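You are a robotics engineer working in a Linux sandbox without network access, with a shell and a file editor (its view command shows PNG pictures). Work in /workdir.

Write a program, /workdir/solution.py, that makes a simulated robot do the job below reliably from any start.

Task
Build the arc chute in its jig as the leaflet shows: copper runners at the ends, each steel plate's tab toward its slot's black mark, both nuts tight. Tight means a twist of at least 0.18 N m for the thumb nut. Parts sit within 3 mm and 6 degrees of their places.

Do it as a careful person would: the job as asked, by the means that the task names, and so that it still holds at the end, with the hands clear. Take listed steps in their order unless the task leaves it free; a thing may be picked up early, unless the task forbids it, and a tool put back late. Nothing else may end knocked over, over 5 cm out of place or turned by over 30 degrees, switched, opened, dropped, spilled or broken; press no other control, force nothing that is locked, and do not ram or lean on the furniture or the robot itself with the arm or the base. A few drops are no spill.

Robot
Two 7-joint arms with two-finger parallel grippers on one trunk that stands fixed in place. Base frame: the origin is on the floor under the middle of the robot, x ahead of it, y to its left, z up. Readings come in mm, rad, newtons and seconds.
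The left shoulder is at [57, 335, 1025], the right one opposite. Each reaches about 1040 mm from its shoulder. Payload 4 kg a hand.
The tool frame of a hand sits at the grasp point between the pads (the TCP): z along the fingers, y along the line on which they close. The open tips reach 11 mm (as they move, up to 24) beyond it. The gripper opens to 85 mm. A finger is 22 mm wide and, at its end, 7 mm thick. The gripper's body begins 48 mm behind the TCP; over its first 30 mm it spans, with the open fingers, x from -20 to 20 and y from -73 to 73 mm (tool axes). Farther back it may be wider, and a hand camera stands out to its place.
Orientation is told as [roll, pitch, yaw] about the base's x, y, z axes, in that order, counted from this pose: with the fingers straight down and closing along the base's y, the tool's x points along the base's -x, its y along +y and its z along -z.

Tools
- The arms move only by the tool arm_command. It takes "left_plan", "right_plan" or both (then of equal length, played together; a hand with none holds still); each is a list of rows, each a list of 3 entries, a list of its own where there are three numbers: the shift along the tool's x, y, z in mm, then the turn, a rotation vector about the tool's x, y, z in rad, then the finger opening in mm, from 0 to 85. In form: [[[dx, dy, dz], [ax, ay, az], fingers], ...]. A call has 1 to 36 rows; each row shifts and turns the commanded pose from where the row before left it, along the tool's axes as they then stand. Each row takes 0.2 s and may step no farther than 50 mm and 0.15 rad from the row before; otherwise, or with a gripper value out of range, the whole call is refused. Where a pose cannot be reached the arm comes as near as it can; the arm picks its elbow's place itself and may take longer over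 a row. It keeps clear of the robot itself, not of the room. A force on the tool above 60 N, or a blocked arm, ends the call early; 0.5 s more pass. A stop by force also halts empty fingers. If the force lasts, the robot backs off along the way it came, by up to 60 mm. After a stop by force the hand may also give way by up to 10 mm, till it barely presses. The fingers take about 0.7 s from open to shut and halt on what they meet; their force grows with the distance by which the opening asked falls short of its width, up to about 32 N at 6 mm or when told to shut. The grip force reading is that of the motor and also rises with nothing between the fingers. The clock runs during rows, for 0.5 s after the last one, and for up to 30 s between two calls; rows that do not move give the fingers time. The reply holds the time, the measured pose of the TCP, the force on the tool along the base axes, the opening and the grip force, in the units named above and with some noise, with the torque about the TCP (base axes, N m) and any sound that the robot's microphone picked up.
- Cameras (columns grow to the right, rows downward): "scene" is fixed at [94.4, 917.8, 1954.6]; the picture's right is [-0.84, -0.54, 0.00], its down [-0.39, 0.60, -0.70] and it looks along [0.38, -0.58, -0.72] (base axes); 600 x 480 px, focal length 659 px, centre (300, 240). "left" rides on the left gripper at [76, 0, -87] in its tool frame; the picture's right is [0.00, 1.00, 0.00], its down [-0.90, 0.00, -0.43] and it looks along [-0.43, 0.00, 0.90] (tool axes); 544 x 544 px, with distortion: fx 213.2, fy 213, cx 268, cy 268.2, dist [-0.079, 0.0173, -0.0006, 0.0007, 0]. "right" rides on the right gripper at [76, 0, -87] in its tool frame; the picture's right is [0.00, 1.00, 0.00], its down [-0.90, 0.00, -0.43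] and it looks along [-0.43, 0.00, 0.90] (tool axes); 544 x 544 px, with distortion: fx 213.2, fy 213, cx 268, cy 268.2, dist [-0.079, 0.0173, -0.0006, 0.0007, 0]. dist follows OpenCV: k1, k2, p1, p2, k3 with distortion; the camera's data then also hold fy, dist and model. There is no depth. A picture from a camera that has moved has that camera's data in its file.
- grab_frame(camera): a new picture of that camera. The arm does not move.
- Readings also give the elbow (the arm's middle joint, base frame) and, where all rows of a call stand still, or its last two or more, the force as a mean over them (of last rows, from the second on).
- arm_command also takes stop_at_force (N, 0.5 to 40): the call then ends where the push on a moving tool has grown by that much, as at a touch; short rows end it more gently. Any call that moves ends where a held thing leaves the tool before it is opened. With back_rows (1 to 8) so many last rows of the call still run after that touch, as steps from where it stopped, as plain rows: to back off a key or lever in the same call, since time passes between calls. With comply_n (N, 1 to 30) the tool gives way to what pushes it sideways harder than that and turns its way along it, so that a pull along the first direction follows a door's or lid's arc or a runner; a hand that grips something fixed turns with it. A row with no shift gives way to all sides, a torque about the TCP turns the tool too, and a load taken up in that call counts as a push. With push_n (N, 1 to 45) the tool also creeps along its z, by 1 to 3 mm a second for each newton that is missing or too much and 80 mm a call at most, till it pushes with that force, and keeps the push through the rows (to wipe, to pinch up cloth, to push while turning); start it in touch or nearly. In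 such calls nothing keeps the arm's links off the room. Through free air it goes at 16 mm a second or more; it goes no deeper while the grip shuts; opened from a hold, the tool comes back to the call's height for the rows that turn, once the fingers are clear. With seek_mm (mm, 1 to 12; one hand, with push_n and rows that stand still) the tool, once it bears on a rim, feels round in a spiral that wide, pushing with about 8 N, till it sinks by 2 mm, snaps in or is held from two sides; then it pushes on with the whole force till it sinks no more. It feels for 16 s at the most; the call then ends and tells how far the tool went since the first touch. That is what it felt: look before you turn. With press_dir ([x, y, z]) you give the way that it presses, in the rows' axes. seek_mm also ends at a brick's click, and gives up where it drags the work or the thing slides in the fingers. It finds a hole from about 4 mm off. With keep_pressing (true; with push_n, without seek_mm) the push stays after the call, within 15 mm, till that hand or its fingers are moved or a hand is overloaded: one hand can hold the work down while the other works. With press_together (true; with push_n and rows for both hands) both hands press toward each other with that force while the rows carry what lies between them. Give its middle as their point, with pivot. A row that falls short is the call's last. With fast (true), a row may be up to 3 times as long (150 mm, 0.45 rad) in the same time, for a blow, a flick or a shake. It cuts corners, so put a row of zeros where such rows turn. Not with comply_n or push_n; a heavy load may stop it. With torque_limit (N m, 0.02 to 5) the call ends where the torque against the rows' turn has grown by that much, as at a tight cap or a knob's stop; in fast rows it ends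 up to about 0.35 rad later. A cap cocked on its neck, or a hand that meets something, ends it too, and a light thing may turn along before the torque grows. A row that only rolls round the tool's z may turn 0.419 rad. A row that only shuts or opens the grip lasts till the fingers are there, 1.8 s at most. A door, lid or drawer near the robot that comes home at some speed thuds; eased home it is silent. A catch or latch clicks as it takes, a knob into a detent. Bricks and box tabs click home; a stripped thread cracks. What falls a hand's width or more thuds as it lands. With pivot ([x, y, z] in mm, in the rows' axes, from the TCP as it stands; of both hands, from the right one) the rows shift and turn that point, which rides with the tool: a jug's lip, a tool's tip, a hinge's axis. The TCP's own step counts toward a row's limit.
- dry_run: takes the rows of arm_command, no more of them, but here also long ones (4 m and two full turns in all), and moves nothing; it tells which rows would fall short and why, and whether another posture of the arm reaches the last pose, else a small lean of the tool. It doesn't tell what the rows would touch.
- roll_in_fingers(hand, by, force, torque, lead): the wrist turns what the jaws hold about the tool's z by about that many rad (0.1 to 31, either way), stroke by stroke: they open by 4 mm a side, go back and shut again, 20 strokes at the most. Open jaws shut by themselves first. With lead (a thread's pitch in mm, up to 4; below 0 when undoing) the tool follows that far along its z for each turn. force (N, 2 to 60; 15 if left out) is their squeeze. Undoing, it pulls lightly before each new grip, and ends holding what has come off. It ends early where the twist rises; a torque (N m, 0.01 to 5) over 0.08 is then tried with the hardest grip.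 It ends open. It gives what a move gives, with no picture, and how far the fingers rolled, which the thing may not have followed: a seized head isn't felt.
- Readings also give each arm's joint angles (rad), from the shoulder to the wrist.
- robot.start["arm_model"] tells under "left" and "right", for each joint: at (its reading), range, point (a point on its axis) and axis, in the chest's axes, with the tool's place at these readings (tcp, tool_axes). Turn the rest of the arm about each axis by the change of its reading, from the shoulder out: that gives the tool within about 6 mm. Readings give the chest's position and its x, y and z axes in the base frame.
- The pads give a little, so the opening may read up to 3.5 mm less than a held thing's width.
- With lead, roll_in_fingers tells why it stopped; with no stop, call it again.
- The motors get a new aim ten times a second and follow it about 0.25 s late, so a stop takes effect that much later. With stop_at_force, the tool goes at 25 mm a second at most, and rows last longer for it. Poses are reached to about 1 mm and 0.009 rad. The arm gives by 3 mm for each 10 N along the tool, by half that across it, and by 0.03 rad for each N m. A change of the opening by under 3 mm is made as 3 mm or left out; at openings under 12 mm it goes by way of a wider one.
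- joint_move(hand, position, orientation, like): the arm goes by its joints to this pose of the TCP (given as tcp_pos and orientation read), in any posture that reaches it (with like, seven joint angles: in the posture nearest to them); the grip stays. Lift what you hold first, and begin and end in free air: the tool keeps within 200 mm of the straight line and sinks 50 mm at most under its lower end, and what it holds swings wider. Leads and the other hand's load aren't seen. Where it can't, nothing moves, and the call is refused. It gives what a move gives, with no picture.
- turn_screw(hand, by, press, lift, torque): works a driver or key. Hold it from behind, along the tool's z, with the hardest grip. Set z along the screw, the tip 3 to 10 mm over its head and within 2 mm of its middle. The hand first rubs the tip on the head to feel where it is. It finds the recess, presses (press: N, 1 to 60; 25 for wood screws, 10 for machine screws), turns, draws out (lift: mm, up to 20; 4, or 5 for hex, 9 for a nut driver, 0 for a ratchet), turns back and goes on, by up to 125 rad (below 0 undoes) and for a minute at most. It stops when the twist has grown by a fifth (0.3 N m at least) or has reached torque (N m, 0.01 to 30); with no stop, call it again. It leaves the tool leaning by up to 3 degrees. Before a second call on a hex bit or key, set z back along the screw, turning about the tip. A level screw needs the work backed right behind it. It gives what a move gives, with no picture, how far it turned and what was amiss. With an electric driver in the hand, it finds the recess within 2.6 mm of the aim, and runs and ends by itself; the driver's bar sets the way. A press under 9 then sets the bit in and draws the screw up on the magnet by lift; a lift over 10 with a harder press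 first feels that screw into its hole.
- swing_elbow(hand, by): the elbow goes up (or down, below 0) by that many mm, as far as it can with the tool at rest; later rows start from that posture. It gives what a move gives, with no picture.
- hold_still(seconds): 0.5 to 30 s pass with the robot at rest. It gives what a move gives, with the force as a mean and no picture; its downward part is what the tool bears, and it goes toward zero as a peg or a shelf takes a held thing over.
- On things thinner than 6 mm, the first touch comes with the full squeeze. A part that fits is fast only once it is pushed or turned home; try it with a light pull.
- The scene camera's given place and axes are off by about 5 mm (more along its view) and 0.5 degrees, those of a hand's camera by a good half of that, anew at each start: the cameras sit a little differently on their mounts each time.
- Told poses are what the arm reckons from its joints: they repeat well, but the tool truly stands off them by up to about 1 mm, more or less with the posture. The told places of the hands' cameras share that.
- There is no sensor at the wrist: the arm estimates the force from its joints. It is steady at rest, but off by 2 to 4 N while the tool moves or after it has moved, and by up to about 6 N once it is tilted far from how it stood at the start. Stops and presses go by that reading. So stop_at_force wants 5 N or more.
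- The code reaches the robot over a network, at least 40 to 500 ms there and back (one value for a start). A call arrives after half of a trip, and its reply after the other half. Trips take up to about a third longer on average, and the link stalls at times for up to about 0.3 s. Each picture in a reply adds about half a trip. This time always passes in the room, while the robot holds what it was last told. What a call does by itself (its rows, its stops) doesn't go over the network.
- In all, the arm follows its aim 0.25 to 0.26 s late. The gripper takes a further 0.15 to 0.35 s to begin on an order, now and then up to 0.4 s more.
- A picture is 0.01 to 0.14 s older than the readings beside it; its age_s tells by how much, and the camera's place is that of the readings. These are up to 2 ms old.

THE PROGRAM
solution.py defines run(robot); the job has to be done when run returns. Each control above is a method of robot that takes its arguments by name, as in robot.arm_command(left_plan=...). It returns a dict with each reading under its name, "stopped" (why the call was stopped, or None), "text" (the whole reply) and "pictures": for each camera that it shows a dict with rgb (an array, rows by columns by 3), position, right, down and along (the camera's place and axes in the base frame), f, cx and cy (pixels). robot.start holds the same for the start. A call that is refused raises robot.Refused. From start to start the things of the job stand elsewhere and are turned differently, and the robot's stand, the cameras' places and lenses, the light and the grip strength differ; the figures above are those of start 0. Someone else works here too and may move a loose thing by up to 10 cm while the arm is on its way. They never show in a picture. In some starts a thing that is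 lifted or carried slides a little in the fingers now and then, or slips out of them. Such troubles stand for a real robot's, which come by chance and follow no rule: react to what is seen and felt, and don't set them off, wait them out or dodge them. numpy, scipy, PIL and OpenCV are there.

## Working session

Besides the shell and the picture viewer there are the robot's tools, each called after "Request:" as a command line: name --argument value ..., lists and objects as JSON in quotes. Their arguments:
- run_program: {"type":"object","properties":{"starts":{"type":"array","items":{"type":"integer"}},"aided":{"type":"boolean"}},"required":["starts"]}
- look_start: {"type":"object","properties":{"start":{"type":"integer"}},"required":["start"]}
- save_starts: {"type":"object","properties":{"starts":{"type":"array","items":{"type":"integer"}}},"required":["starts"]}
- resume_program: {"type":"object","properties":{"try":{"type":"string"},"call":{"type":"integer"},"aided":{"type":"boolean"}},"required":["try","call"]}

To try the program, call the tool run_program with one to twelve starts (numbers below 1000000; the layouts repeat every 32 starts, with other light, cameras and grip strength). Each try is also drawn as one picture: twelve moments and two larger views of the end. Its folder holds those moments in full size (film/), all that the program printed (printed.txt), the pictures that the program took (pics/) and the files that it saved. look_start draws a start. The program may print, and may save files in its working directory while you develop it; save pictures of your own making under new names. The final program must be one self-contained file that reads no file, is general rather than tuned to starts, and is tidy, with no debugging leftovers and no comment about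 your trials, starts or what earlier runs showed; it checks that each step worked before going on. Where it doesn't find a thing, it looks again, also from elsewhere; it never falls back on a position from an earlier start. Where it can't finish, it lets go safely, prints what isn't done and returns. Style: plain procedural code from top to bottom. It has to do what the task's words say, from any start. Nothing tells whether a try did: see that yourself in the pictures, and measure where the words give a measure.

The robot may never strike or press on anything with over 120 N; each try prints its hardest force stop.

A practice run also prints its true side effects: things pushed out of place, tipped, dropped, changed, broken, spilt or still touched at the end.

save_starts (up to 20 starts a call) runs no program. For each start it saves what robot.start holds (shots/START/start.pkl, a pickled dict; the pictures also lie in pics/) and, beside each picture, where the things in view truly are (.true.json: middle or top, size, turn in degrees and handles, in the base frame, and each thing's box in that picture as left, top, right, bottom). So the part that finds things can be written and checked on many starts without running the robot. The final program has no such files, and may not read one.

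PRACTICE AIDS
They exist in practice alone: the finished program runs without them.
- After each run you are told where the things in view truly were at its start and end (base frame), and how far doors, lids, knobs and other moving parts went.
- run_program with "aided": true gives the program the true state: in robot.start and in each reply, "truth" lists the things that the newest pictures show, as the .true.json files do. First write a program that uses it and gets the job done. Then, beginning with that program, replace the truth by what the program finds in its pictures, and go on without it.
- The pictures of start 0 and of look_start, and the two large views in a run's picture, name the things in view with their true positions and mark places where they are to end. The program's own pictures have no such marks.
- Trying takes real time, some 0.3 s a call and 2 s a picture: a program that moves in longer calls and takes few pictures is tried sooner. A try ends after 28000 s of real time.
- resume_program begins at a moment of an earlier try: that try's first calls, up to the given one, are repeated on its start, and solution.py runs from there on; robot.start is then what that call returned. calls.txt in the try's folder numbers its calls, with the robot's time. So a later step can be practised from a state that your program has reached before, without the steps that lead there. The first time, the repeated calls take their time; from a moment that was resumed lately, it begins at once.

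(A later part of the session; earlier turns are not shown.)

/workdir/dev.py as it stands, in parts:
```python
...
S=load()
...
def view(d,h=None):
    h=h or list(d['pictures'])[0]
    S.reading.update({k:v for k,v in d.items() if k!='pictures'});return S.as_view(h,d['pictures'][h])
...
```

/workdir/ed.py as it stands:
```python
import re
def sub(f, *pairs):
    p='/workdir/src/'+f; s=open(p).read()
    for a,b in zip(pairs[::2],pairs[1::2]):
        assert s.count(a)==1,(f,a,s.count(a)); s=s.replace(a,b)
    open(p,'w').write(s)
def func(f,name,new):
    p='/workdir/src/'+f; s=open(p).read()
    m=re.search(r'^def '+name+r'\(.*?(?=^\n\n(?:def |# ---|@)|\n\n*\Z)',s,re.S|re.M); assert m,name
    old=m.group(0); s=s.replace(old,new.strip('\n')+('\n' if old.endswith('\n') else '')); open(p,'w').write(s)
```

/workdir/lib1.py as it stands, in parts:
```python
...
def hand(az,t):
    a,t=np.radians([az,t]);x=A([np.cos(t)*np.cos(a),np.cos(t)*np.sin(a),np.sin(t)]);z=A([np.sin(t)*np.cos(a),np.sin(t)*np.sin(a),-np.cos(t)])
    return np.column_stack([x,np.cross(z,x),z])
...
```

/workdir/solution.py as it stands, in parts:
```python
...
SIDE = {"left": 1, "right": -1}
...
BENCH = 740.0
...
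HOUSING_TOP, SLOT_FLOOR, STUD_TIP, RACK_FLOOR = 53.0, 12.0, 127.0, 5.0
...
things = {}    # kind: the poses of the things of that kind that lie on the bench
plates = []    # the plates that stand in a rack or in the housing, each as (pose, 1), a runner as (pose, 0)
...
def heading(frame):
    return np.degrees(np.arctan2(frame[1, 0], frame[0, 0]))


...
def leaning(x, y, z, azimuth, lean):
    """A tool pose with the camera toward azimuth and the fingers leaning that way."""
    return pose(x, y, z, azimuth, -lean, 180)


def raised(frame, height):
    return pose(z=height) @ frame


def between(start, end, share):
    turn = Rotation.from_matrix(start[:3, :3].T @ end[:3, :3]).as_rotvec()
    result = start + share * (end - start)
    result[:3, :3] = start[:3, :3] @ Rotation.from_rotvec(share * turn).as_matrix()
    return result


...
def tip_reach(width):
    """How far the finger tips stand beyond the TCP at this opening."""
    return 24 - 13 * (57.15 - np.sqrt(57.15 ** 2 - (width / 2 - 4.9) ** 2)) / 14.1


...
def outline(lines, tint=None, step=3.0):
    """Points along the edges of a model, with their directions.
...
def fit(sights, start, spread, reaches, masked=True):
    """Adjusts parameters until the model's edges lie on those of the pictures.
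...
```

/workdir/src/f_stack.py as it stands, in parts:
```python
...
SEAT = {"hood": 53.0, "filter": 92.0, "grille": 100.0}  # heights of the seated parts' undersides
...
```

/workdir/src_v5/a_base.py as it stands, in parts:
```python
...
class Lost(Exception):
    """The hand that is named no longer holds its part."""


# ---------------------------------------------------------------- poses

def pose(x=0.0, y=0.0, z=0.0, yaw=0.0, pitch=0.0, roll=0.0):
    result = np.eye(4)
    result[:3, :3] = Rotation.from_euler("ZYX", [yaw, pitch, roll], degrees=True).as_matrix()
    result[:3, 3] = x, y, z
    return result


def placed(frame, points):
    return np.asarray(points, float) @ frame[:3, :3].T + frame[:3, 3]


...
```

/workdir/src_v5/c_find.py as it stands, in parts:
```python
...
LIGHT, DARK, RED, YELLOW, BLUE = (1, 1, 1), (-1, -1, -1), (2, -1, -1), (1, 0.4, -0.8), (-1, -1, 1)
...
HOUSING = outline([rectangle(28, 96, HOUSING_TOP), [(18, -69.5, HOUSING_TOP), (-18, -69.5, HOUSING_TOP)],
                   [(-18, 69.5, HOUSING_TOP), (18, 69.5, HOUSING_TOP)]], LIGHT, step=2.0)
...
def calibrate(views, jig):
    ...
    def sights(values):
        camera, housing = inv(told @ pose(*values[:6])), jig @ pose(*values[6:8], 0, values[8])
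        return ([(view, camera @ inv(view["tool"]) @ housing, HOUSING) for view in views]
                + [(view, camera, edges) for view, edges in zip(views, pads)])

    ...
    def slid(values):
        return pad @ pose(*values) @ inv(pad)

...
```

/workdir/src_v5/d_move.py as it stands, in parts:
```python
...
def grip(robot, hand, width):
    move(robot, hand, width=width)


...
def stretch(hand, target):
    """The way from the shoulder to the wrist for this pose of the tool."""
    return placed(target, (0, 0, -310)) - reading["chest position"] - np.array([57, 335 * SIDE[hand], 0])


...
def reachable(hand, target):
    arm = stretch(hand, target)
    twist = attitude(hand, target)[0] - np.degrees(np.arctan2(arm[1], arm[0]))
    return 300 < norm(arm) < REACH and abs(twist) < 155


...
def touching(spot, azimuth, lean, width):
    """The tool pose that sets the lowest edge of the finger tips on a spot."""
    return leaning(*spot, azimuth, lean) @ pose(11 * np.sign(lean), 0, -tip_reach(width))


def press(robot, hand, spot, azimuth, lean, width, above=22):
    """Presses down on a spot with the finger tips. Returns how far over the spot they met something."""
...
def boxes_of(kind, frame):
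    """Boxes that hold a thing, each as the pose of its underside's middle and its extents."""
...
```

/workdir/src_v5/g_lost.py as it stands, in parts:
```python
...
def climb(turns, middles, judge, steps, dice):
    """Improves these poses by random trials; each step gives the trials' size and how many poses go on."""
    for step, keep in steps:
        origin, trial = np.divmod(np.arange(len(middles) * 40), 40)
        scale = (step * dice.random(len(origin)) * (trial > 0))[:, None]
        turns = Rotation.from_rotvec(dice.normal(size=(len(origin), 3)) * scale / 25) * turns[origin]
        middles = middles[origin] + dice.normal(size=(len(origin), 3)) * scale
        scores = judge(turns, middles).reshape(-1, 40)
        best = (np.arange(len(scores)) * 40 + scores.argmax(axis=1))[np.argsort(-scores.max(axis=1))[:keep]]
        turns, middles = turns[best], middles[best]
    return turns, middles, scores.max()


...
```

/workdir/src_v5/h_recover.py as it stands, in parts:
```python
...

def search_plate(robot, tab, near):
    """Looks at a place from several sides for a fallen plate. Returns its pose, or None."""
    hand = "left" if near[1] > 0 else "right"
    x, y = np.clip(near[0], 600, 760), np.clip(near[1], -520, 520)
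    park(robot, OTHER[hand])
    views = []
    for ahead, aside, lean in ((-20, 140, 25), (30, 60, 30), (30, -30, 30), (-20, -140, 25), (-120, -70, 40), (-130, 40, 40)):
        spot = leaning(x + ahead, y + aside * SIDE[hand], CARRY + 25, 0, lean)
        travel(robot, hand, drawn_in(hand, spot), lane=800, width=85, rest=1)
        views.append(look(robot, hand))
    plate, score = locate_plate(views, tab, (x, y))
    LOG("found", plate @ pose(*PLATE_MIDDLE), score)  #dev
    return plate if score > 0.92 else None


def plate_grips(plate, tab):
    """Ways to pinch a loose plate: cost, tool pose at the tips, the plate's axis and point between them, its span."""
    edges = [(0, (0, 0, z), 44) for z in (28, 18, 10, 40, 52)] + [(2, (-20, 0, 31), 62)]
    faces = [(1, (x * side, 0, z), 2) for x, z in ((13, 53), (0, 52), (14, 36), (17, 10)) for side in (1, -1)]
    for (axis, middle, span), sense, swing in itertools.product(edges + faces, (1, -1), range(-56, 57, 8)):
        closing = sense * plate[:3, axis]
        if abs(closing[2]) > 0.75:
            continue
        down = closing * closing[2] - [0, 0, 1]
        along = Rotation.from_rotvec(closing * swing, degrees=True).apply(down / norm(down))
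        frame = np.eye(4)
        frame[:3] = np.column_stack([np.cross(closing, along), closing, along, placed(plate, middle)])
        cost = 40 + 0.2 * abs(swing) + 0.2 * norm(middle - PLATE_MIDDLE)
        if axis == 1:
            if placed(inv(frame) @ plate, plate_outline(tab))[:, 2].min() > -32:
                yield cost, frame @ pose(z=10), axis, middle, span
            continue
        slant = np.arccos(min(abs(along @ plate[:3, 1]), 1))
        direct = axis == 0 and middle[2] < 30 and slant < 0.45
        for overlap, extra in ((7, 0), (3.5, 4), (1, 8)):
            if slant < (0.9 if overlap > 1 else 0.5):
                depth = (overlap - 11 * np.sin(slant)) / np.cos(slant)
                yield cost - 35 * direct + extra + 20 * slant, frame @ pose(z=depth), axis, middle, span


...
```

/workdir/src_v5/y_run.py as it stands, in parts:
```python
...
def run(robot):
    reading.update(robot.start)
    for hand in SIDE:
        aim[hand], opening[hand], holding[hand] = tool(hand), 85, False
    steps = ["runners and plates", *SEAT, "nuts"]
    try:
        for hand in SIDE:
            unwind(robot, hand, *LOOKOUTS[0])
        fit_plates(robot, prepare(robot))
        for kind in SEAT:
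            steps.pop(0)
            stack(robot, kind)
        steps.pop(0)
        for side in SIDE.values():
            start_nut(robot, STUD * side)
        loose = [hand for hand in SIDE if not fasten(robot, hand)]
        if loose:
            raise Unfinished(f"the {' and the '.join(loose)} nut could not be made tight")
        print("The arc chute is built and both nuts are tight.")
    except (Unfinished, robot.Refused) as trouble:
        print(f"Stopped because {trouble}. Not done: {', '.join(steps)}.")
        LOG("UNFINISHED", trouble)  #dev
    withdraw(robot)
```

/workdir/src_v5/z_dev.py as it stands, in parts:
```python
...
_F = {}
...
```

Request:
run_program --starts '[118,119,120,121,122,123,124,125,126,127]' --aided true

```text
start 118: the program ran to its end; ended at 2509 s after 949 calls; force stops 0; side effects: none; picture: runs/040_start118/film.png
truly, at the start (base frame, mm): arc runner middle [750.0, 295.0, 784.0], turned -90.0 degrees; splitter plate middle [750.0, 273.0, 784.0], turned -90.0 degrees; splitter plate middle [750.0, 251.0, 784.0], turned -90.0 degrees; splitter plate middle [750.0, 231.0, 784.0], turned -90.0 degrees; splitter plate middle [750.0, 209.0, 784.0], turned -90.0 degrees; splitter plate middle [750.0, 187.0, 784.0], turned -90.0 degrees; splitter plate middle [750.0, 165.0, 784.0], turned -90.0 degrees; splitter plate middle [750.0, -263.0, 784.0], turned -90.0 degrees; splitter plate middle [750.0, -285.0, 784.0], turned -90.0 degrees; splitter plate middle [750.0, -307.0, 784.0], turned -90.0 degrees; splitter plate middle [750.0, -331.0, 784.0], turned -90.0 degrees; splitter plate middle [750.0, -351.0, 784.0], turned -90.0 degrees; splitter plate middle [750.0, -375.0, 784.0], turned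 -90.0 degrees; arc runner middle [750.0, -395.0, 784.0], turned -90.0 degrees; chute hood middle [601.0, 269.0, 759.0], turned -173.0 degrees; flame filter middle [587.0, -262.0, 744.0], turned 121.0 degrees
truly, at the end (base frame, mm): chute hood middle [726.0, -51.0, 812.0], turned 90.0 degrees; flame filter middle [725.0, -50.0, 836.0], turned -90.0 degrees; vent grille middle [725.0, -50.0, 846.0], turned 90.0 degrees; thumb nut middle [725.0, 33.0, 860.0], turned -11.0 degrees; thumb nut middle [725.0, -133.0, 860.0], turned -169.0 degrees
The arc chute is built and both nuts are tight.

start 119: the program ran to its end; ended at 1802 s after 722 calls; force stops 0; side effects: none; picture: runs/040_start119/film.png
truly, at the start (base frame, mm): arc runner middle [750.0, 395.0, 784.0], turned -90.0 degrees; splitter plate middle [750.0, 373.0, 784.0], turned -90.0 degrees; splitter plate middle [750.0, 351.0, 784.0], turned -90.0 degrees; splitter plate middle [750.0, 331.0, 784.0], turned -90.0 degrees; splitter plate middle [750.0, 309.0, 784.0], turned -90.0 degrees; splitter plate middle [750.0, 287.0, 784.0], turned -90.0 degrees; splitter plate middle [750.0, 265.0, 784.0], turned -90.0 degrees; splitter plate middle [750.0, -163.0, 784.0], turned -90.0 degrees; splitter plate middle [750.0, -185.0, 784.0], turned -90.0 degrees; splitter plate middle [750.0, -207.0, 784.0], turned -90.0 degrees; splitter plate middle [750.0, -231.0, 784.0], turned -90.0 degrees; splitter plate middle [750.0, -251.0, 784.0], turned -90.0 degrees; splitter plate middle [750.0, -275.0, 784.0], turned -90.0 degrees; arc runner middle [750.0, -295.0, 784.0], turned -90.0 degrees; chute hood middle [603.0, 256.0, 759.0], turned 166.0 degrees; flame filter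 middle [564.0, -257.0, 744.0], turned 58.0 degrees
truly, at the end (base frame, mm): chute hood middle [726.0, 49.0, 812.0], turned 90.0 degrees; flame filter middle [726.0, 50.0, 836.0], turned 90.0 degrees; vent grille middle [724.0, 50.0, 846.0], turned -90.0 degrees; thumb nut middle [725.0, 132.0, 860.0], turned -166.0 degrees; thumb nut middle [725.0, -34.0, 860.0], turned -21.0 degrees
The arc chute is built and both nuts are tight.

start 120: the program ran to its end; ended at 1622 s after 661 calls; force stops 0; side effects: none; picture: runs/040_start120/film.png
truly, at the start (base frame, mm): arc runner middle [750.0, 295.0, 784.0], turned -90.0 degrees; splitter plate middle [750.0, 273.0, 784.0], turned -90.0 degrees; splitter plate middle [750.0, 251.0, 784.0], turned -90.0 degrees; splitter plate middle [750.0, 231.0, 784.0], turned -90.0 degrees; splitter plate middle [750.0, 209.0, 784.0], turned -90.0 degrees; splitter plate middle [750.0, 187.0, 784.0], turned -90.0 degrees; splitter plate middle [750.0, 165.0, 784.0], turned -90.0 degrees; splitter plate middle [750.0, -263.0, 784.0], turned -90.0 degrees; splitter plate middle [750.0, -285.0, 784.0], turned -90.0 degrees; splitter plate middle [750.0, -307.0, 784.0], turned -90.0 degrees; splitter plate middle [750.0, -331.0, 784.0], turned -90.0 degrees; splitter plate middle [750.0, -351.0, 784.0], turned -90.0 degrees; splitter plate middle [750.0, -375.0, 784.0], turned -90.0 degrees; arc runner middle [750.0, -395.0, 784.0], turned -90.0 degrees; chute hood middle [614.0, 130.0, 759.0], turned 96.0 degrees; flame filter middle [555.0, -443.0, 744.0], turned 100.0 degrees
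truly, at the end (base frame, mm): chute hood middle [726.0, -51.0, 812.0], turned 90.0 degrees; flame filter middle [725.0, -50.0, 836.0], turned -90.0 degrees; vent grille middle [725.0, -50.0, 846.0], turned 90.0 degrees; thumb nut middle [725.0, 33.0, 860.0], turned -126.0 degrees; thumb nut middle [725.0, -133.0, 860.0], turned -95.0 degrees
The arc chute is built and both nuts are tight.

start 121: the program ran to its end; ended at 2282 s after 897 calls; force stops 0; side effects: none; picture: runs/040_start121/film.png
truly, at the start (base frame, mm): arc runner middle [750.0, 345.0, 784.0], turned -90.0 degrees; splitter plate middle [750.0, 323.0, 784.0], turned -90.0 degrees; splitter plate middle [750.0, 301.0, 784.0], turned -90.0 degrees; splitter plate middle [750.0, 281.0, 784.0], turned -90.0 degrees; splitter plate middle [750.0, 259.0, 784.0], turned -90.0 degrees; splitter plate middle [750.0, 237.0, 784.0], turned -90.0 degrees; splitter plate middle [750.0, 215.0, 784.0], turned -90.0 degrees; splitter plate middle [750.0, -213.0, 784.0], turned -90.0 degrees; splitter plate middle [750.0, -235.0, 784.0], turned -90.0 degrees; splitter plate middle [750.0, -257.0, 784.0], turned -90.0 degrees; splitter plate middle [750.0, -281.0, 784.0], turned -90.0 degrees; splitter plate middle [750.0, -301.0, 784.0], turned -90.0 degrees; splitter plate middle [750.0, -325.0, 784.0], turned -90.0 degrees; arc runner middle [750.0, -345.0, 784.0], turned -90.0 degrees; chute hood middle [583.0, 225.0, 759.0], turned -166.0 degrees; flame filter middle [611.0, -393.0, 744.0], turned -113.0 degrees
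truly, at the end (base frame, mm): chute hood middle [725.0, 0.0, 812.0], turned 90.0 degrees; flame filter middle [725.0, 0.0, 836.0], turned -90.0 degrees; vent grille middle [725.0, -1.0, 846.0], turned 90.0 degrees; thumb nut middle [725.0, 83.0, 860.0], turned -133.0 degrees; thumb nut middle [725.0, -83.0, 860.0], turned 93.0 degrees
The arc chute is built and both nuts are tight.

start 122: the program ran to its end; ended at 2770 s after 1038 calls; force stops 0; side effects: none; picture: runs/040_start122/film.png
truly, at the start (base frame, mm): arc runner middle [750.0, 345.0, 784.0], turned -90.0 degrees; splitter plate middle [750.0, 323.0, 784.0], turned -90.0 degrees; splitter plate middle [750.0, 301.0, 784.0], turned -90.0 degrees; splitter plate middle [750.0, 281.0, 784.0], turned -90.0 degrees; splitter plate middle [750.0, 259.0, 784.0], turned -90.0 degrees; splitter plate middle [750.0, 237.0, 784.0], turned -90.0 degrees; splitter plate middle [750.0, 215.0, 784.0], turned -90.0 degrees; splitter plate middle [750.0, -213.0, 784.0], turned -90.0 degrees; splitter plate middle [750.0, -235.0, 784.0], turned -90.0 degrees; splitter plate middle [750.0, -257.0, 784.0], turned -90.0 degrees; splitter plate middle [750.0, -281.0, 784.0], turned -90.0 degrees; splitter plate middle [750.0, -301.0, 784.0], turned -90.0 degrees; splitter plate middle [750.0, -325.0, 784.0], turned -90.0 degrees; arc runner middle [750.0, -345.0, 784.0], turned -90.0 degrees; chute hood middle [549.0, 235.0, 759.0], turned 101.0 degrees; flame filter middle [600.0, -201.0, 744.0], turned 25.0 degrees
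truly, at the end (base frame, mm): chute hood middle [726.0, 0.0, 812.0], turned 90.0 degrees; flame filter middle [725.0, 0.0, 836.0], turned 90.0 degrees; vent grille middle [725.0, -1.0, 846.0], turned 90.0 degrees; thumb nut middle [725.0, -83.0, 860.0], turned -74.0 degrees; thumb nut middle [725.0, 83.0, 860.0], turned -63.0 degrees
The arc chute is built and both nuts are tight.

start 123: the program ran to its end; ended at 2492 s after 1021 calls; force stops 0; side effects: none; picture: runs/040_start123/film.png
truly, at the start (base frame, mm): arc runner middle [750.0, 295.0, 784.0], turned -90.0 degrees; splitter plate middle [750.0, 273.0, 784.0], turned -90.0 degrees; splitter plate middle [750.0, 251.0, 784.0], turned -90.0 degrees; splitter plate middle [750.0, 231.0, 784.0], turned -90.0 degrees; splitter plate middle [750.0, 209.0, 784.0], turned -90.0 degrees; splitter plate middle [750.0, 187.0, 784.0], turned -90.0 degrees; splitter plate middle [750.0, 165.0, 784.0], turned -90.0 degrees; splitter plate middle [750.0, -263.0, 784.0], turned -90.0 degrees; splitter plate middle [750.0, -285.0, 784.0], turned -90.0 degrees; splitter plate middle [750.0, -307.0, 784.0], turned -90.0 degrees; splitter plate middle [750.0, -331.0, 784.0], turned -90.0 degrees; splitter plate middle [750.0, -351.0, 784.0], turned -90.0 degrees; splitter plate middle [750.0, -375.0, 784.0], turned -90.0 degrees; arc runner middle [750.0, -395.0, 784.0], turned -90.0 degrees; chute hood middle [601.0, 138.0, 759.0], turned -97.0 degrees; flame filter middle [579.0, -428.0, 744.0], turned 130.0 degrees
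truly, at the end (base frame, mm): chute hood middle [725.0, -50.0, 812.0], turned -90.0 degrees; flame filter middle [725.0, -50.0, 836.0], turned -90.0 degrees; vent grille middle [725.0, -50.0, 846.0], turned 90.0 degrees; thumb nut middle [725.0, 33.0, 860.0], turned -71.0 degrees; thumb nut middle [725.0, -133.0, 860.0], turned 30.0 degrees
The arc chute is built and both nuts are tight.

start 124: the program ran to its end; ended at 2147 s after 897 calls; force stops 0; side effects: none; picture: runs/040_start124/film.png
truly, at the start (base frame, mm): arc runner middle [750.0, 345.0, 784.0], turned -90.0 degrees; splitter plate middle [750.0, 323.0, 784.0], turned -90.0 degrees; splitter plate middle [750.0, 301.0, 784.0], turned -90.0 degrees; splitter plate middle [750.0, 281.0, 784.0], turned -90.0 degrees; splitter plate middle [750.0, 259.0, 784.0], turned -90.0 degrees; splitter plate middle [750.0, 237.0, 784.0], turned -90.0 degrees; splitter plate middle [750.0, 215.0, 784.0], turned -90.0 degrees; splitter plate middle [750.0, -213.0, 784.0], turned -90.0 degrees; splitter plate middle [750.0, -235.0, 784.0], turned -90.0 degrees; splitter plate middle [750.0, -257.0, 784.0], turned -90.0 degrees; splitter plate middle [750.0, -281.0, 784.0], turned -90.0 degrees; splitter plate middle [750.0, -301.0, 784.0], turned -90.0 degrees; splitter plate middle [750.0, -325.0, 784.0], turned -90.0 degrees; arc runner middle [750.0, -345.0, 784.0], turned -90.0 degrees; chute hood middle [572.0, 243.0, 759.0], turned 57.0 degrees; flame filter middle [592.0, -316.0, 744.0], turned -60.0 degrees
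truly, at the end (base frame, mm): chute hood middle [725.0, 0.0, 812.0], turned -90.0 degrees; flame filter middle [725.0, 0.0, 836.0], turned 90.0 degrees; vent grille middle [725.0, 0.0, 846.0], turned -90.0 degrees; thumb nut middle [725.0, 82.0, 860.0], turned 50.0 degrees; thumb nut middle [725.0, -84.0, 860.0], turned 124.0 degrees
The arc chute is built and both nuts are tight.

start 125: the program ran to its end; ended at 2805 s after 1179 calls; force stops 0; side effects: none; picture: runs/040_start125/film.png
truly, at the start (base frame, mm): arc runner middle [750.0, 345.0, 784.0], turned -90.0 degrees; splitter plate middle [750.0, 323.0, 784.0], turned -90.0 degrees; splitter plate middle [750.0, 301.0, 784.0], turned -90.0 degrees; splitter plate middle [750.0, 281.0, 784.0], turned -90.0 degrees; splitter plate middle [750.0, 259.0, 784.0], turned -90.0 degrees; splitter plate middle [750.0, 237.0, 784.0], turned -90.0 degrees; splitter plate middle [750.0, 215.0, 784.0], turned -90.0 degrees; splitter plate middle [750.0, -213.0, 784.0], turned -90.0 degrees; splitter plate middle [750.0, -235.0, 784.0], turned -90.0 degrees; splitter plate middle [750.0, -257.0, 784.0], turned -90.0 degrees; splitter plate middle [750.0, -281.0, 784.0], turned -90.0 degrees; splitter plate middle [750.0, -301.0, 784.0], turned -90.0 degrees; splitter plate middle [750.0, -325.0, 784.0], turned -90.0 degrees; arc runner middle [750.0, -345.0, 784.0], turned -90.0 degrees; chute hood middle [833.0, 451.0, 759.0], turned 158.0 degrees; flame filter middle [640.0, -538.0, 744.0], turned 38.0 degrees
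truly, at the end (base frame, mm): chute hood middle [725.0, 0.0, 812.0], turned 90.0 degrees; flame filter middle [725.0, 0.0, 836.0], turned 90.0 degrees; vent grille middle [725.0, 0.0, 846.0], turned 90.0 degrees; thumb nut middle [725.0, 82.0, 860.0], turned -6.0 degrees; thumb nut middle [725.0, -84.0, 860.0], turned -119.0 degrees
The arc chute is built and both nuts are tight.

start 126: the program ran to its end; ended at 1864 s after 710 calls; force stops 0; side effects: none; picture: runs/040_start126/film.png
truly, at the start (base frame, mm): arc runner middle [750.0, 345.0, 784.0], turned -90.0 degrees; splitter plate middle [750.0, 323.0, 784.0], turned -90.0 degrees; splitter plate middle [750.0, 301.0, 784.0], turned -90.0 degrees; splitter plate middle [750.0, 281.0, 784.0], turned -90.0 degrees; splitter plate middle [750.0, 259.0, 784.0], turned -90.0 degrees; splitter plate middle [750.0, 237.0, 784.0], turned -90.0 degrees; splitter plate middle [750.0, 215.0, 784.0], turned -90.0 degrees; splitter plate middle [750.0, -213.0, 784.0], turned -90.0 degrees; splitter plate middle [750.0, -235.0, 784.0], turned -90.0 degrees; splitter plate middle [750.0, -257.0, 784.0], turned -90.0 degrees; splitter plate middle [750.0, -281.0, 784.0], turned -90.0 degrees; splitter plate middle [750.0, -301.0, 784.0], turned -90.0 degrees; splitter plate middle [750.0, -325.0, 784.0], turned -90.0 degrees; arc runner middle [750.0, -345.0, 784.0], turned -90.0 degrees; chute hood middle [599.0, 359.0, 759.0], turned -96.0 degrees; flame filter middle [920.0, -424.0, 744.0], turned 154.0 degrees
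truly, at the end (base frame, mm): chute hood middle [725.0, 0.0, 812.0], turned 90.0 degrees; flame filter middle [724.0, -1.0, 836.0], turned -90.0 degrees; vent grille middle [726.0, 0.0, 846.0], turned 90.0 degrees; thumb nut middle [725.0, 83.0, 860.0], turned -55.0 degrees; thumb nut middle [725.0, -83.0, 860.0], turned -85.0 degrees
The arc chute is built and both nuts are tight.

start 127: the program ran to its end; ended at 2500 s after 1056 calls; force stops 0; side effects: none; picture: runs/040_start127/film.png
truly, at the start (base frame, mm): arc runner middle [750.0, 295.0, 784.0], turned -90.0 degrees; splitter plate middle [750.0, 273.0, 784.0], turned -90.0 degrees; splitter plate middle [750.0, 251.0, 784.0], turned -90.0 degrees; splitter plate middle [750.0, 231.0, 784.0], turned -90.0 degrees; splitter plate middle [750.0, 209.0, 784.0], turned -90.0 degrees; splitter plate middle [750.0, 187.0, 784.0], turned -90.0 degrees; splitter plate middle [750.0, 165.0, 784.0], turned -90.0 degrees; splitter plate middle [750.0, -263.0, 784.0], turned -90.0 degrees; splitter plate middle [750.0, -285.0, 784.0], turned -90.0 degrees; splitter plate middle [750.0, -307.0, 784.0], turned -90.0 degrees; splitter plate middle [750.0, -331.0, 784.0], turned -90.0 degrees; splitter plate middle [750.0, -351.0, 784.0], turned -90.0 degrees; splitter plate middle [750.0, -375.0, 784.0], turned -90.0 degrees; arc runner middle [750.0, -395.0, 784.0], turned -90.0 degrees; chute hood middle [616.0, 242.0, 759.0], turned 48.0 degrees; flame filter middle [619.0, -286.0, 744.0], turned -133.0 degrees
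truly, at the end (base frame, mm): chute hood middle [725.0, -50.0, 812.0], turned -90.0 degrees; flame filter middle [726.0, -51.0, 836.0], turned -90.0 degrees; vent grille middle [725.0, -50.0, 846.0], turned -90.0 degrees; thumb nut middle [725.0, 33.0, 860.0], turned -4.0 degrees; thumb nut middle [725.0, -133.0, 860.0], turned -169.0 degrees
The arc chute is built and both nuts are tight.
```

```bash
cd /workdir; python3 rep.py 040 | grep -v " slid \|SABOTAGE\|'thud'" | cut -c1-130 | awk '/pickup/{ if ($3=="inf") printf " NOPLAN"; else printf " p%s/%s", $(NF)+0, int($3); next} /found/{printf " F(%s,%s,%s r%s s%s)", substr($3,2),$4,$5,$9,$10; next} /LOST/{printf " L%s", ($3 ~ /^</ ? "" : $3); next} /^==/{print ""; print; next} {print ""; printf "%s", $0}'
```

```text
== 040_start118 949 t2508

   63 # stand [0.56 -0.40 2.30] L F(822,228,762 r-39> s1.11) p2/52 L F(650,462,741 r90> s1.81) p44/17 L F(639,132,741 r90> s1.81) p44/17 L F(661,9,752 r-72> s1.75) NOPLAN F(661,10,752 r-72> s1.81) p62/63 L F(661,11,751 r-73> s1.81) NOPLAN p44/56 L F(662,11,751 r-73> s1.77) p62/67
   439 NOTE rake [646.06 -22.22 740.00] [-16.15 98.69 0.00] left -60 20 30 F(644,90,741 r-90> s1.78) p44/17 Lfilter Lgrille Lnut
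   686 NOTE right <619 244 740 | 148 0 0> False Lnut
== 040_start119 722 t1801
 L F(676,442,741 r-90> s1.62) p44/25
   245 t582 r fit_plate>insert_plate <730 15 868 | -0 -29 -179> w 2 STOP the force on the tool changed by as much as was ask Lnut
   437 NOTE right <666 355 740 | -50 0 0> False
== 040_start120 661 t1622
 Lfilter Lnut Lnut
   448 NOTE right <664 -351 740 | -167 0 0> False
== 040_start121 897 t2282
 L F(658,-21,741 r-90> s1.80) NOPLAN p62/98 L F(658,-19,741 r-90> s1.84) NOPLAN p62/102 L F(658,-16,741 r-90> s1.84) NOPLAN p62/102
   160 NOTE rake [651.03 21.67 740.00] [-24.47 -54.79 0.00] left -60 30 18
   165 t411 l fit_plate>recover_plate>rake <656 40 767 | -59 -30 180> w 10 STOP the force on the tool changed by as much as  F(645,-52,741 r-90> s1.79) p44/19 L F(658,47,745 r-88> s1.85) p44/32 L F(660,47,746 r-89> s1.81) p44/28 L F(660,41,745 r-88> s1.81) p44/43
   333 NOTE rake [645.62 78.07 740.00] [-22.35 -97.47 0.00] left 30 20 30
   339 t840 l fit_plate>recover_plate>rake <654 108 766 | 30 -20 179> w 9 STOP the force on the tool changed by as much as w F(641,7,741 r-90> s1.75) p44/21 L F(667,-163,751 r96> s1.77) p44/19
   513 # stand [-0.10 -0.70 -2.28]
   520 t1287 l fit_plate>insert_plate <729 -14 873 | -180 30 -179> w 2 STOP the force on the tool changed by as much as was  Lfilter
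== 040_start122 1038 t2770
 L F(753,213,784 r-1> s1.18) L F(671,190,741 r-90> s1.84) p44/17 L F(682,260,741 r90> s1.81) p62/54 L F(627,423,741 r90> s1.81) p44/17 L F(709,-132,753 r-98> s1.73) p62/63 L F(618,-335,741 r-90> s1.83) p44/16
   544 plan grille <820 -90 740 | -87 0 0> 81.37 [right <75 0 0 | 180 0 0> -20 40 85 False]
   556 plan grille <827 -90 740 | 84 0 0> 59.96 [right <-25 0 0 | 0 0 0> -10 45 68.74 False] Lgrille
   574 plan grille <667 -80 740 | -90 0 0> 58.91 [right <75 0 0 | 180 0 0> 0 35 78.00 False]
   579 # refine [1.40 -1.62 -2.31] 0.43
   582 plan grille <667 -80 740 | -90 0 0> 58.91 [right <75 0 0 | 180 0 0> 0 35 78.00 False]
   586 # refine [1.64 -1.29 -2.49] 0.41
   589 plan grille <665 -80 740 | -90 0 0> 58.88 [right <75 0 0 | 180 0 0> 0 35 78.00 False]
   594 # refine [1.37 0.24 -1.90] 0.44
   597 plan grille <667 -80 740 | -90 0 0> 58.91 [right <75 0 0 | 180 0 0> 0 35 78.00 False]
   601 # refine [1.26 -2.67 -2.12] 0.44
   605 # refine [-2.38 0.71 0.39] 0.48 Lgrille
   640 plan grille <645 -2 740 | 81 0 0> 70.40 [right <-75 0 0 | 0 0 0> 0 40 64.00 False]
   648 # refine [-0.73 0.17 -0.14] 0.41 Lnut
   711 NOTE right <751 390 740 | -51 0 0> True
   718 # refine [0.68 0.01 0.38] 0.43
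   742 NOTE right <619 193 740 | -150 0 0> False Lnut Lnut
== 040_start123 1021 t2492
 L F(596,-17,741 r-90> s1.75) p44/17 L F(703,-187,748 r-88> s1.66) NOPLAN p44/39 L F(702,-189,748 r-91> s1.79) p44/28 L F(697,-184,748 r-88> s1.78) p44/32 L F(697,-187,749 r-89> s1.78) p44/28 L F(654,-12,747 r99> s1.80) NOPLAN F(653,-12,746 r92> s1.82) p44/67 L F(656,-13,746 r89> s1.77) p44/68 L F(662,-13,745 r89> s1.77) NOPLAN F(661,-13,746 r91> s1.81) NOPLAN p44/86
   533 NOTE rake [649.74 23.11 740.00] [-29.41 -95.58 0.00] left -60 40 30 F(647,-101,741 r90> s1.71) p44/64 L F(594,80,741 r90> s1.76) p44/17 Lgrille Lnut Lnut Lnut
== 040_start124 897 t2147
 L F(652,342,741 r90> s1.74) p62/57 L F(663,460,741 r90> s1.78) p44/17 L F(692,-166,741 r-90> s1.82) p44/50 L F(657,-512,741 r-90> s1.81) p44/17 L F(693,-209,741 r-90> s1.83) p44/21 Lhood Lfilter Lnut
   631 NOTE right <719 -441 740 | -117 0 0> True
   634 # refine [0.12 0.69 0.60] 0.46
   638 # refine [-1.03 -0.01 0.38] 0.43 Lnut
   656 NOTE right <624 -247 740 | -109 0 0> False Lnut
   686 NOTE right <619 -193 740 | -160 0 0> False
== 040_start125 1179 t2805
 L F(654,113,741 r-90> s1.71) p62/58 L F(655,110,741 r-90> s1.76) p62/58 L F(657,109,741 r-90> s1.71) p62/59
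   124 NOTE rake [651.90 70.65 740.00] [-45.42 89.09 0.00] left 60 40 18
   128 t296 l fit_plate>recover_plate>rake <657 49 765 | 60 -39 180> w 10 STOP the force on the tool changed by as much as w F(639,181,741 r-90> s1.70) p44/17 L F(554,219,741 r90> s1.77) p44/16 L F(569,119,741 r90> s1.81) p44/16 L F(654,322,762 r-84> s1.26) p2/48 L F(622,412,741 r90> s1.83) p44/17 L F(591,122,741 r90> s1.76) p44/16 L F(659,4,745 r-85> s1.83) p44/39 L F(659,4,745 r-86> s1.81) p44/38 L F(662,3,745 r-86> s1.81) p62/58
   556 NOTE rake [649.62 -33.62 740.00] [-27.65 96.10 0.00] left -30 30 30
   561 t1305 l fit_plate>recover_plate>rake <655 -60 767 | -29 -30 -179> w 10 STOP the force on the tool changed by as much  F(629,79,741 r-90> s1.78) p44/17 L F(687,-134,750 r-91> s1.71) p44/27 L F(688,-135,749 r-89> s1.79) p44/28 L F(638,-117,741 r-90> s1.80) p44/17 Lfilter Lgrille Lnut
   919 NOTE right <670 123 740 | -93 0 0> False
== 040_start126 710 t1864
 L F(568,187,741 r90> s1.73) p44/16 Lfilter Lgrille Lnut Lnut
   541 NOTE sought nut <724 -83 856 | 20 -0 -0> ): it sank and bears again, or is held fro
== 040_start127 1056 t2500
 L F(655,-110,741 r-90> s1.73) p62/63 L F(655,-110,741 r-90> s1.73) p62/63 L F(656,-112,741 r-90> s1.73) p62/63
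   103 NOTE rake [652.06 -73.94 740.00] [-29.00 -52.53 0.00] left -60 40 18
   107 t266 l fit_plate>recover_plate>rake <656 -51 765 | -60 -40 -179> w 10 STOP the force on the tool changed by as much a F(641,-164,741 r-90> s1.70) p44/65 L F(615,-489,741 r-90> s1.75) p44/17 L F(677,67,752 r-89> s1.59) NOPLAN F(677,67,752 r-90> s1.63) p62/64 L F(676,65,752 r-91> s1.62) p62/65 L F(652,429,741 r-90> s1.72) p44/17 L F(715,52,785 r3> s0.81) F(777,353,762 r-82> s1.18) NOPLAN F(767,363,741 r90> s1.81) p44/36 Lfilter
   712 # refine [1.09 -2.34 -1.79] 0.54
   716 # refine [-5.54 -1.17 -1.52] 0.33 Lgrille Lnut Lnut
```

```bash
cd /workdir; for s in 118 121 122 124 125 127; do grep -A9 "^# pickup.* 62\]" runs/040_start$s/log.txt | grep "pickup\|touched\|seize\|pick_up>reach_for" | sed 's/fit_plates>fit_plate>fit_plate>recover_plate>pick_up>//; s/ Tz.* J[-0-9.,]*//; s/STOP.*/STOP/; s/^[0-9]* t[0-9]* . //; s/reach_for <.*> w/lift w/; s/seize>grip <.*> w/w/; s/# pickup [0-9.]* //; s/# touched//; s/ 2 \[-20 0 31\] 62\]//' | tr '\n' ' ' | sed 's/\[\(left\|right\)/\n\1/g'; done | cut -c1-220
```

```text
right <638.1 7.8 765.4 | 154.4 0.0 162.6> 69.00  <-0.0 0.3 -1.9 | 0.0 -0.1 0.2> w 60.5 F [-4.5, -6.5, 8.4]   lift w 58.4 F [-0.7, 2.1, -2.6]   
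right <639.0 9.2 764.3 | 154.3 0.0 163.4> 69.00 
right <659.5 -13.4 756.6 | 9.9 -48.0 180.0> 69.00  <0.1 -0.1 -3.3 | 0.3 0.0 -0.3> w 58.8 F [-1.1, -3.8, 6.4]   
right <659.7 -11.1 756.6 | 10.8 -48.0 180.0> 69.00  <1.4 -0.3 -2.0 | -0.0 0.0 -0.1> w 55.7 F [-1.2, -3.4, 6.9]   
right <659.5 -8.3 756.6 | 10.9 -48.0 180.0> 69.00 
left <662.8 268.8 751.8 | -0.8 0.0 180.0> 76  <0.2 -0.0 -2.5 | 0.1 -0.1 -0.1> w 62.0 F [-1.2, -0.3, 8.3]   lift w 62.0 F [0.7, 0.6, 0.3]   
right <712.3 -117.1 774.0 | 57.1 -15.8 -171.8> 76  <0.7 0.3 2.4 | 0.2 0.0 -0.1> w 62.0 F [-0.6, -0.7, 1.4]   lift w 62.0 F [-1.2, 0.2, -3.6]   
left <672.1 351.4 753.9 | -133.5 0.0 180.0> 69.00  <-0.3 -0.5 -2.6 | 0.2 -0.0 0.0> w 61.9 F [0.8, 1.3, 5.3]   lift w 61.9 F [1.7, 1.3, 0.1]   
left <632.3 108.5 753.2 | -8.0 -8.0 180.0> 76  <0.4 0.1 -3.1 | -0.0 -0.3 0.0> w 54.7 F [-0.2, 0.7, 1.3]  STOP 
left <632.9 105.9 753.2 | -8.1 -8.0 180.0> 76  <0.0 -1.0 -3.1 | -0.1 -0.2 0.0> w 57.0 F [-1.8, 1.9, 5.4]  STOP 
right <634.7 104.4 753.2 | 172.0 8.0 180.0> 76 
right <640.8 1.7 754.2 | 161.1 0.0 176.6> 76 
right <632.0 -120.3 754.2 | 5.1 -16.0 180.0> 76  <0.3 -0.1 -2.7 | 0.1 -0.1 -0.0> w 58.0 F [0.1, -1.1, 0.5]  STOP 
right <632.0 -120.4 754.2 | 5.0 -16.0 180.0> 76  <-0.2 -0.0 -3.0 | -0.1 -0.0 0.0> w 58.0 F [2.8, -1.3, -1.2]  STOP 
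right <633.4 -123.2 754.2 | 6.1 -16.0 -180.0> 76 
left <654.5 77.2 755.6 | -42.0 -24.0 179.4> 76  <1.2 -2.1 -4.4 | -0.3 -0.1 0.8> w 49.3 F [1.1, 1.7, -2.0]  STOP 
left <654.9 74.3 757.8 | -42.3 -16.0 178.7> 76  <1.1 -0.2 0.7 | -0.4 0.1 0.0> w 61.6 F [1.2, 5.9, 8.1]   lift w 61.6 F [0.3, -0.3, -2.5]   lift w 61.6 F [-0.7, 0.7, -2.3]   
```

```bash
cd /workdir; python3 - <<'EOF'
from ed import *
sub('h_recover.py','''        direct = axis == 0 and middle[2] < 30 and slant < 0.45
''','''        # Slanted fingers meet the plate with one edge of their tips only.
        lead = 11 * (slant > 0.1)
        frame = frame @ pose(-lead * np.sign((frame[:3, 0] @ plate[:3, 1]) * (along @ plate[:3, 1])))
        middle = placed(inv(plate), frame[:3, 3]) * [1, 0, 1]
        direct = axis == 0 and middle[2] < 30 and slant < 0.45
''','depth = (overlap - 11 * np.sin(slant)) / np.cos(slant)','depth = (overlap - (11 - lead) * np.sin(slant)) / np.cos(slant)',
'(2, (-20, 0, 31), 62)','(2, (-17.5, 0, 31), 62)')
EOF
cat > t5.py <<'EOF'
from dev import *
S._F['echo']=0
pl=S.pose(650,100,741,20,0,-90)@S.pose(*-S.PLATE_MIDDLE)
for c,f,ax,m,sp in S.plate_grips(pl,1):
    if ax==2 and c<62:
        e=[S.placed(S.inv(pl)@f,(x,0,0)) for x in(11,-11)];z=[S.placed(f,(x,0,0))[2] for x in(11,-11)]
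        print(round(c),m,e[int(np.argmin(z))],round(min(z),1))
EOF
python3 t5.py | head -20
```

```text
61 [-8.17 -0.   31.  ] [-13.13   7.    31.  ] 734.0
57 [-7.45 -0.   31.  ] [-14.38   7.    31.  ] 734.0
61 [-7.45 -0.   31.  ] [-15.94   3.5   31.  ] 737.5
53 [-6.93 -0.   31.  ] [-15.49   7.    31.  ] 734.0
57 [-6.93 -0.   31.  ] [-16.5   3.5  31. ] 737.5
61 [-6.93 -0.   31.  ] [-17.21   1.    31.  ] 740.0
48 [-6.61 -0.   31.  ] [-16.52   7.    31.  ] 734.0
52 [-6.61 -0.   31.  ] [-17.01   3.5   31.  ] 737.5
56 [-6.61 -0.   31.  ] [-17.36   1.    31.  ] 740.0
44 [-17.5  -0.   31. ] [-28.5   7.   31. ] 734.0
48 [-17.5  -0.   31. ] [-28.5   3.5  31. ] 737.5
52 [-17.5  -0.   31. ] [-28.5   1.   31. ] 740.0
48 [-28.39  -0.    31.  ] [-18.48   7.    31.  ] 734.0
52 [-28.39  -0.    31.  ] [-17.99   3.5   31.  ] 737.5
56 [-28.39  -0.    31.  ] [-17.64   1.    31.  ] 740.0
53 [-28.07  -0.    31.  ] [-19.51   7.    31.  ] 734.0
57 [-28.07  -0.    31.  ] [-18.5   3.5  31. ] 737.5
61 [-28.07  -0.    31.  ] [-17.79   1.    31.  ] 740.0
57 [-27.55  -0.    31.  ] [-20.62   7.    31.  ] 734.0
61 [-27.55  -0.    31.  ] [-19.06   3.5   31.  ] 737.5
```

```bash
cd /workdir; python3 - <<'EOF'
from ed import *
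sub('h_recover.py','(2, (-17.5, 0, 31), 62)','(2, (-18.5, 0, 31), 62)')
sub('c_find.py','''        camera, housing = inv(told @ pose(*values[:6])), jig @ pose(*values[6:8], 0, values[8])
        return ([(view, camera @ inv(view["tool"]) @ housing, HOUSING) for view in views]''','''        camera, frame = inv(told @ pose(*values[:6])), jig @ pose(*values[6:8], 0, values[8])
        return ([(view, camera @ inv(view["tool"]) @ frame, HOUSING) for view in views]''')
sub('a_base.py','''    """The hand that is named no longer holds its part."""
''','''    """The hand that is named no longer holds its part."""

    def __str__(self):
        return f"a part left the {self.args[0]} hand"
''')
sub('y_run.py','except (Unfinished, robot.Refused) as trouble:','except (Unfinished, Lost, robot.Refused) as trouble:')
EOF
sed -i 's#| grep -v .\#dev. > solution.py#| grep -v "\#dev" | sed -e :a -e "/^\\n*$/{\\$d;N;ba" -e "}" > solution.py#' build.sh; cat build.sh; ./build.sh final; awk 'length>120{print FILENAME":"NR": "length}' solution.py | tr '\n' ' '; tail -3 solution.py; python3 -m pyflakes solution.py 2>&1 | head
```

```text
#!/bin/bash
cd /workdir
if [ "$1" = final ]; then cat src/[a-y]_*.py | grep -v "#dev" | sed -e :a -e "/^\n*$/{\$d;N;ba" -e "}" > solution.py; else cat src/[a-z]_*.py > solution.py; fi
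python3 -c "import solution"; wc -l solution.py
1493 solution.py
solution.py:349: 126 solution.py:378: 121 solution.py:646: 126 solution.py:681: 121 solution.py:682: 125 solution.py:816: 121 solution.py:914: 121 solution.py:976: 124 solution.py:994: 122 solution.py:1001: 122 solution.py:1168: 128 solution.py:1195: 123 solution.py:1214: 126 solution.py:1275: 124 solution.py:1327: 128 solution.py:1347: 123 solution.py:1423: 123     except (Unfinished, Lost, robot.Refused) as trouble:
        print(f"Stopped because {trouble}. Not done: {', '.join(steps)}.")
    withdraw(robot)
python3.13: No module named pyflakes
```

```bash
cd /workdir; awk 'length>120{print NR": "$0}' solution.py; python3 - <<'EOF'
import ast,re
src=open('/workdir/solution.py').read(); t=ast.parse(src)
names=[n.id for n in ast.walk(t) if isinstance(n,ast.Name) and isinstance(n.ctx,ast.Load)]
for n in t.body:
    if isinstance(n,ast.FunctionDef):
        if n.name not in names: print('unused fn',n.name)
        loads={x.id for x in ast.walk(n) if isinstance(x,ast.Name) and isinstance(x.ctx,ast.Load)}
        for v in {x.id for x in ast.walk(n) if isinstance(x,ast.Name) and isinstance(x.ctx,ast.Store)}|{a.arg for a in n.args.args}:
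            if v not in loads and v!='_': print('unused',n.name,v)
    if isinstance(n,ast.Assign):
        for x in ast.walk(n.targets[0]):
            if isinstance(x,ast.Name) and x.id not in names: print('unused const',x.id)
EOF
```

```text
349:     return [outline([[(-x, y, RACK_FLOOR), (-x, -y, RACK_FLOOR)], [(x * side, y * side, 0), (-x * side, y * side, 0)]], BLUE)]
378:     values, share = fit(lambda trial: [(view, camera @ slid(trial), part) for part in edges], start, give, (4, 2.5, 1.5))
646:         if (side * place[1] > side * wish[1] - 150 and all(reachable(hand, pose(*place) @ raised(hold, 60)) for hold in holds)
681:             start, end = (touching(spot, azimuth, lean, 10) for spot in (edge - gap * shift / norm(shift), edge + shift))
682:             way = [raised(start, 100), raised(start, 45), *(between(start, end, share) for share in shares), raised(end, 60)]
816:         cost = 0.3 * abs(lean - 34) + abs(skew) + 0.3 * abs(offset) + 30 * (not direct) + norm(stretch(hand, hold)) / 100
914:     """Picks up a part of this kind, first moving it if it lies awkwardly. Returns the hand and the part's pose in it."""
976:         proud = press(robot, hand, placed(seat, (0, 0, height)), -90 * SIDE[hand], 35, width - 8, STUD_TIP + 6 - SEAT[kind])
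994:     return pose(*brass.mean(axis=0), BENCH, np.degrees(np.arctan2(axes[1, 0], axes[0, 0]))), spreads[1] > 1.5 * spreads[0]
1001:     return [leaning(0, 0, height, -90 * SIDE[hand], lean) @ pose(shift, 0, 2.5 - tip_reach(27)) for height, lean in swing]
1168:     bright += boxes_of("jig", things["jig"][0])[:3] + [box for frame in things["leaflet"] for box in boxes_of("leaflet", frame)]
1195:         turns, middles, _ = climb(turns[best], middles[best], rough, [(6, 150), (5, 100), (4, 60), (3, 40), (2, 20)], dice)
1214:     for ahead, aside, lean in ((-20, 140, 25), (30, 60, 30), (30, -30, 30), (-20, -140, 25), (-120, -70, 40), (-130, 40, 40)):
1275:     """Passes a plate that is held by its edges to the other hand. Returns that hand and the plate's pose in it, or None."""
1327:     """Pinches a fallen plate and passes it on, or lays it flat for a better grip. Returns a hand and the plate's pose in it."""
1347:     """Finds a fallen plate, round a place or farther off, and takes it up. Returns the hand and the plate's pose in it."""
1423:     """Calibrates a hand's camera on the jig and finds the rack on its side. Returns the marks, the rack and its plates."""
unused fn run
```

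```bash
cd /workdir; python3 - <<'EOF'
from ed import *
sub('c_find.py','''    return [outline([[(-x, y, RACK_FLOOR), (-x, -y, RACK_FLOOR)], [(x * side, y * side, 0), (-x * side, y * side, 0)]], BLUE)]
''','''    front, end = [(-x, y, RACK_FLOOR), (-x, -y, RACK_FLOOR)], [(x * side, y * side, 0), (-x * side, y * side, 0)]
    return [outline([front, end], BLUE)]
''','''    values, share = fit(lambda trial: [(view, camera @ slid(trial), part) for part in edges], start, give, (4, 2.5, 1.5))
''','''    values, share = fit(lambda trial: [(view, camera @ slid(trial), part) for part in edges],
                        start, give, (4, 2.5, 1.5))
''')
sub('d_move.py','''        if (side * place[1] > side * wish[1] - 150 and all(reachable(hand, pose(*place) @ raised(hold, 60)) for hold in holds)
                and''','''        if (side * place[1] > side * wish[1] - 150
                and all(reachable(hand, pose(*place) @ raised(hold, 60)) for hold in holds)
                and''','''            start, end = (touching(spot, azimuth, lean, 10) for spot in (edge - gap * shift / norm(shift), edge + shift))
            way = [raised(start, 100), raised(start, 45), *(between(start, end, share) for share in shares), raised(end, 60)]
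''','''            start = touching(edge - gap * shift / norm(shift), azimuth, lean, 10)
            end = touching(edge + shift, azimuth, lean, 10)
            sweep = [between(start, end, share) for share in shares]
            way = [raised(start, 100), raised(start, 45), *sweep, raised(end, 60)]
''')
sub('f_stack.py','''        cost = 0.3 * abs(lean - 34) + abs(skew) + 0.3 * abs(offset) + 30 * (not direct) + norm(stretch(hand, hold)) / 100
''','''        cost = 0.3 * (abs(lean - 34) + abs(offset)) + abs(skew) + 30 * (not direct) + norm(stretch(hand, hold)) / 100
''','''Picks up a part of this kind, first moving it if it lies awkwardly. Returns the hand and the part's pose in it.''',
'''Picks up a part, first moving it if it lies awkwardly. Returns the hand and the part's pose in it.''',
'''        proud = press(robot, hand, placed(seat, (0, 0, height)), -90 * SIDE[hand], 35, width - 8, STUD_TIP + 6 - SEAT[kind])
''','''        top = placed(seat, (0, 0, height))
        proud = press(robot, hand, top, -90 * SIDE[hand], 35, width - 8, STUD_TIP + 6 - SEAT[kind])
''','''    return pose(*brass.mean(axis=0), BENCH, np.degrees(np.arctan2(axes[1, 0], axes[0, 0]))), spreads[1] > 1.5 * spreads[0]
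''','''    return pose(*brass.mean(axis=0), BENCH, heading(axes)), spreads[1] > 1.5 * spreads[0]
''','''    return [leaning(0, 0, height, -90 * SIDE[hand], lean) @ pose(shift, 0, 2.5 - tip_reach(27)) for height, lean in swing]
''','''    tips = pose(shift, 0, 2.5 - tip_reach(27))
    return [leaning(0, 0, height, -90 * SIDE[hand], lean) @ tips for height, lean in swing]
''')
sub('g_lost.py','''    bright += boxes_of("jig", things["jig"][0])[:3] + [box for frame in things["leaflet"] for box in boxes_of("leaflet", frame)]
''','''    bright += boxes_of("jig", things["jig"][0])[:3]
    bright += [box for frame in things["leaflet"] for box in boxes_of("leaflet", frame)]
''','''        turns, middles, _ = climb(turns[best], middles[best], rough, [(6, 150), (5, 100), (4, 60), (3, 40), (2, 20)], dice)
''','''        turns, middles = turns[best], middles[best]
        turns, middles, _ = climb(turns, middles, rough, [(6, 150), (5, 100), (4, 60), (3, 40), (2, 20)], dice)
''')
sub('h_recover.py','''def search_plate(robot, tab, near):''','''# From where a hand looks at a place: how far ahead of it and aside, and the fingers' lean.
STANDPOINTS = ((-20, 140, 25), (30, 60, 30), (30, -30, 30), (-20, -140, 25), (-120, -70, 40), (-130, 40, 40))


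def search_plate(robot, tab, near):''','''in ((-20, 140, 25), (30, 60, 30), (30, -30, 30), (-20, -140, 25), (-120, -70, 40), (-130, 40, 40)):''','in STANDPOINTS:',
'''Passes a plate that is held by its edges to the other hand. Returns that hand and the plate's pose in it, or None.''',
'''Passes a plate, held by its edges, to the other hand. Returns that hand and the plate's pose in it, or None.''',
'''Pinches a fallen plate and passes it on, or lays it flat for a better grip. Returns a hand and the plate's pose in it.''',
'''Pinches a fallen plate and passes it on as hand_over does, or else lays it flat for a better grip.''',
'''Finds a fallen plate, round a place or farther off, and takes it up. Returns the hand and the plate's pose in it.''',
'''Finds a fallen plate, round a place or farther off, and takes it up. Returns the hand and its pose in that.''')
sub('y_run.py','''Calibrates a hand's camera on the jig and finds the rack on its side. Returns the marks, the rack and its plates.''',
'''Calibrates a hand's camera on the jig. Returns the slots' marks, the rack on that side and its plates.''')
EOF
./build.sh final; awk 'length>120' solution.py | wc -l; cp -r src src_v6; cat > tests/sab.py <<'EOF'
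_fit = fit_plate
_rng = []
def fit_plate(robot, hand, plate, place, mark):
    if not _rng: _rng.append(np.random.default_rng(int(robot.start["pictures"]["scene"]["rgb"].sum()) + SEED))
    r = _rng[0]
    _F["drop"] = None if r.random() > CHANCE else r.uniform(25, 130) if r.random() < 0.7 else r.uniform(100, 380)
    _fit(robot, hand, plate, place, mark)
    _F["drop"] = None
def start_nut(robot, along): pass
def fasten(robot, hand): return True
SEED, CHANCE = 0, 0.4
EOF
./mk.sh sab
```

```text
1506 solution.py
0
```

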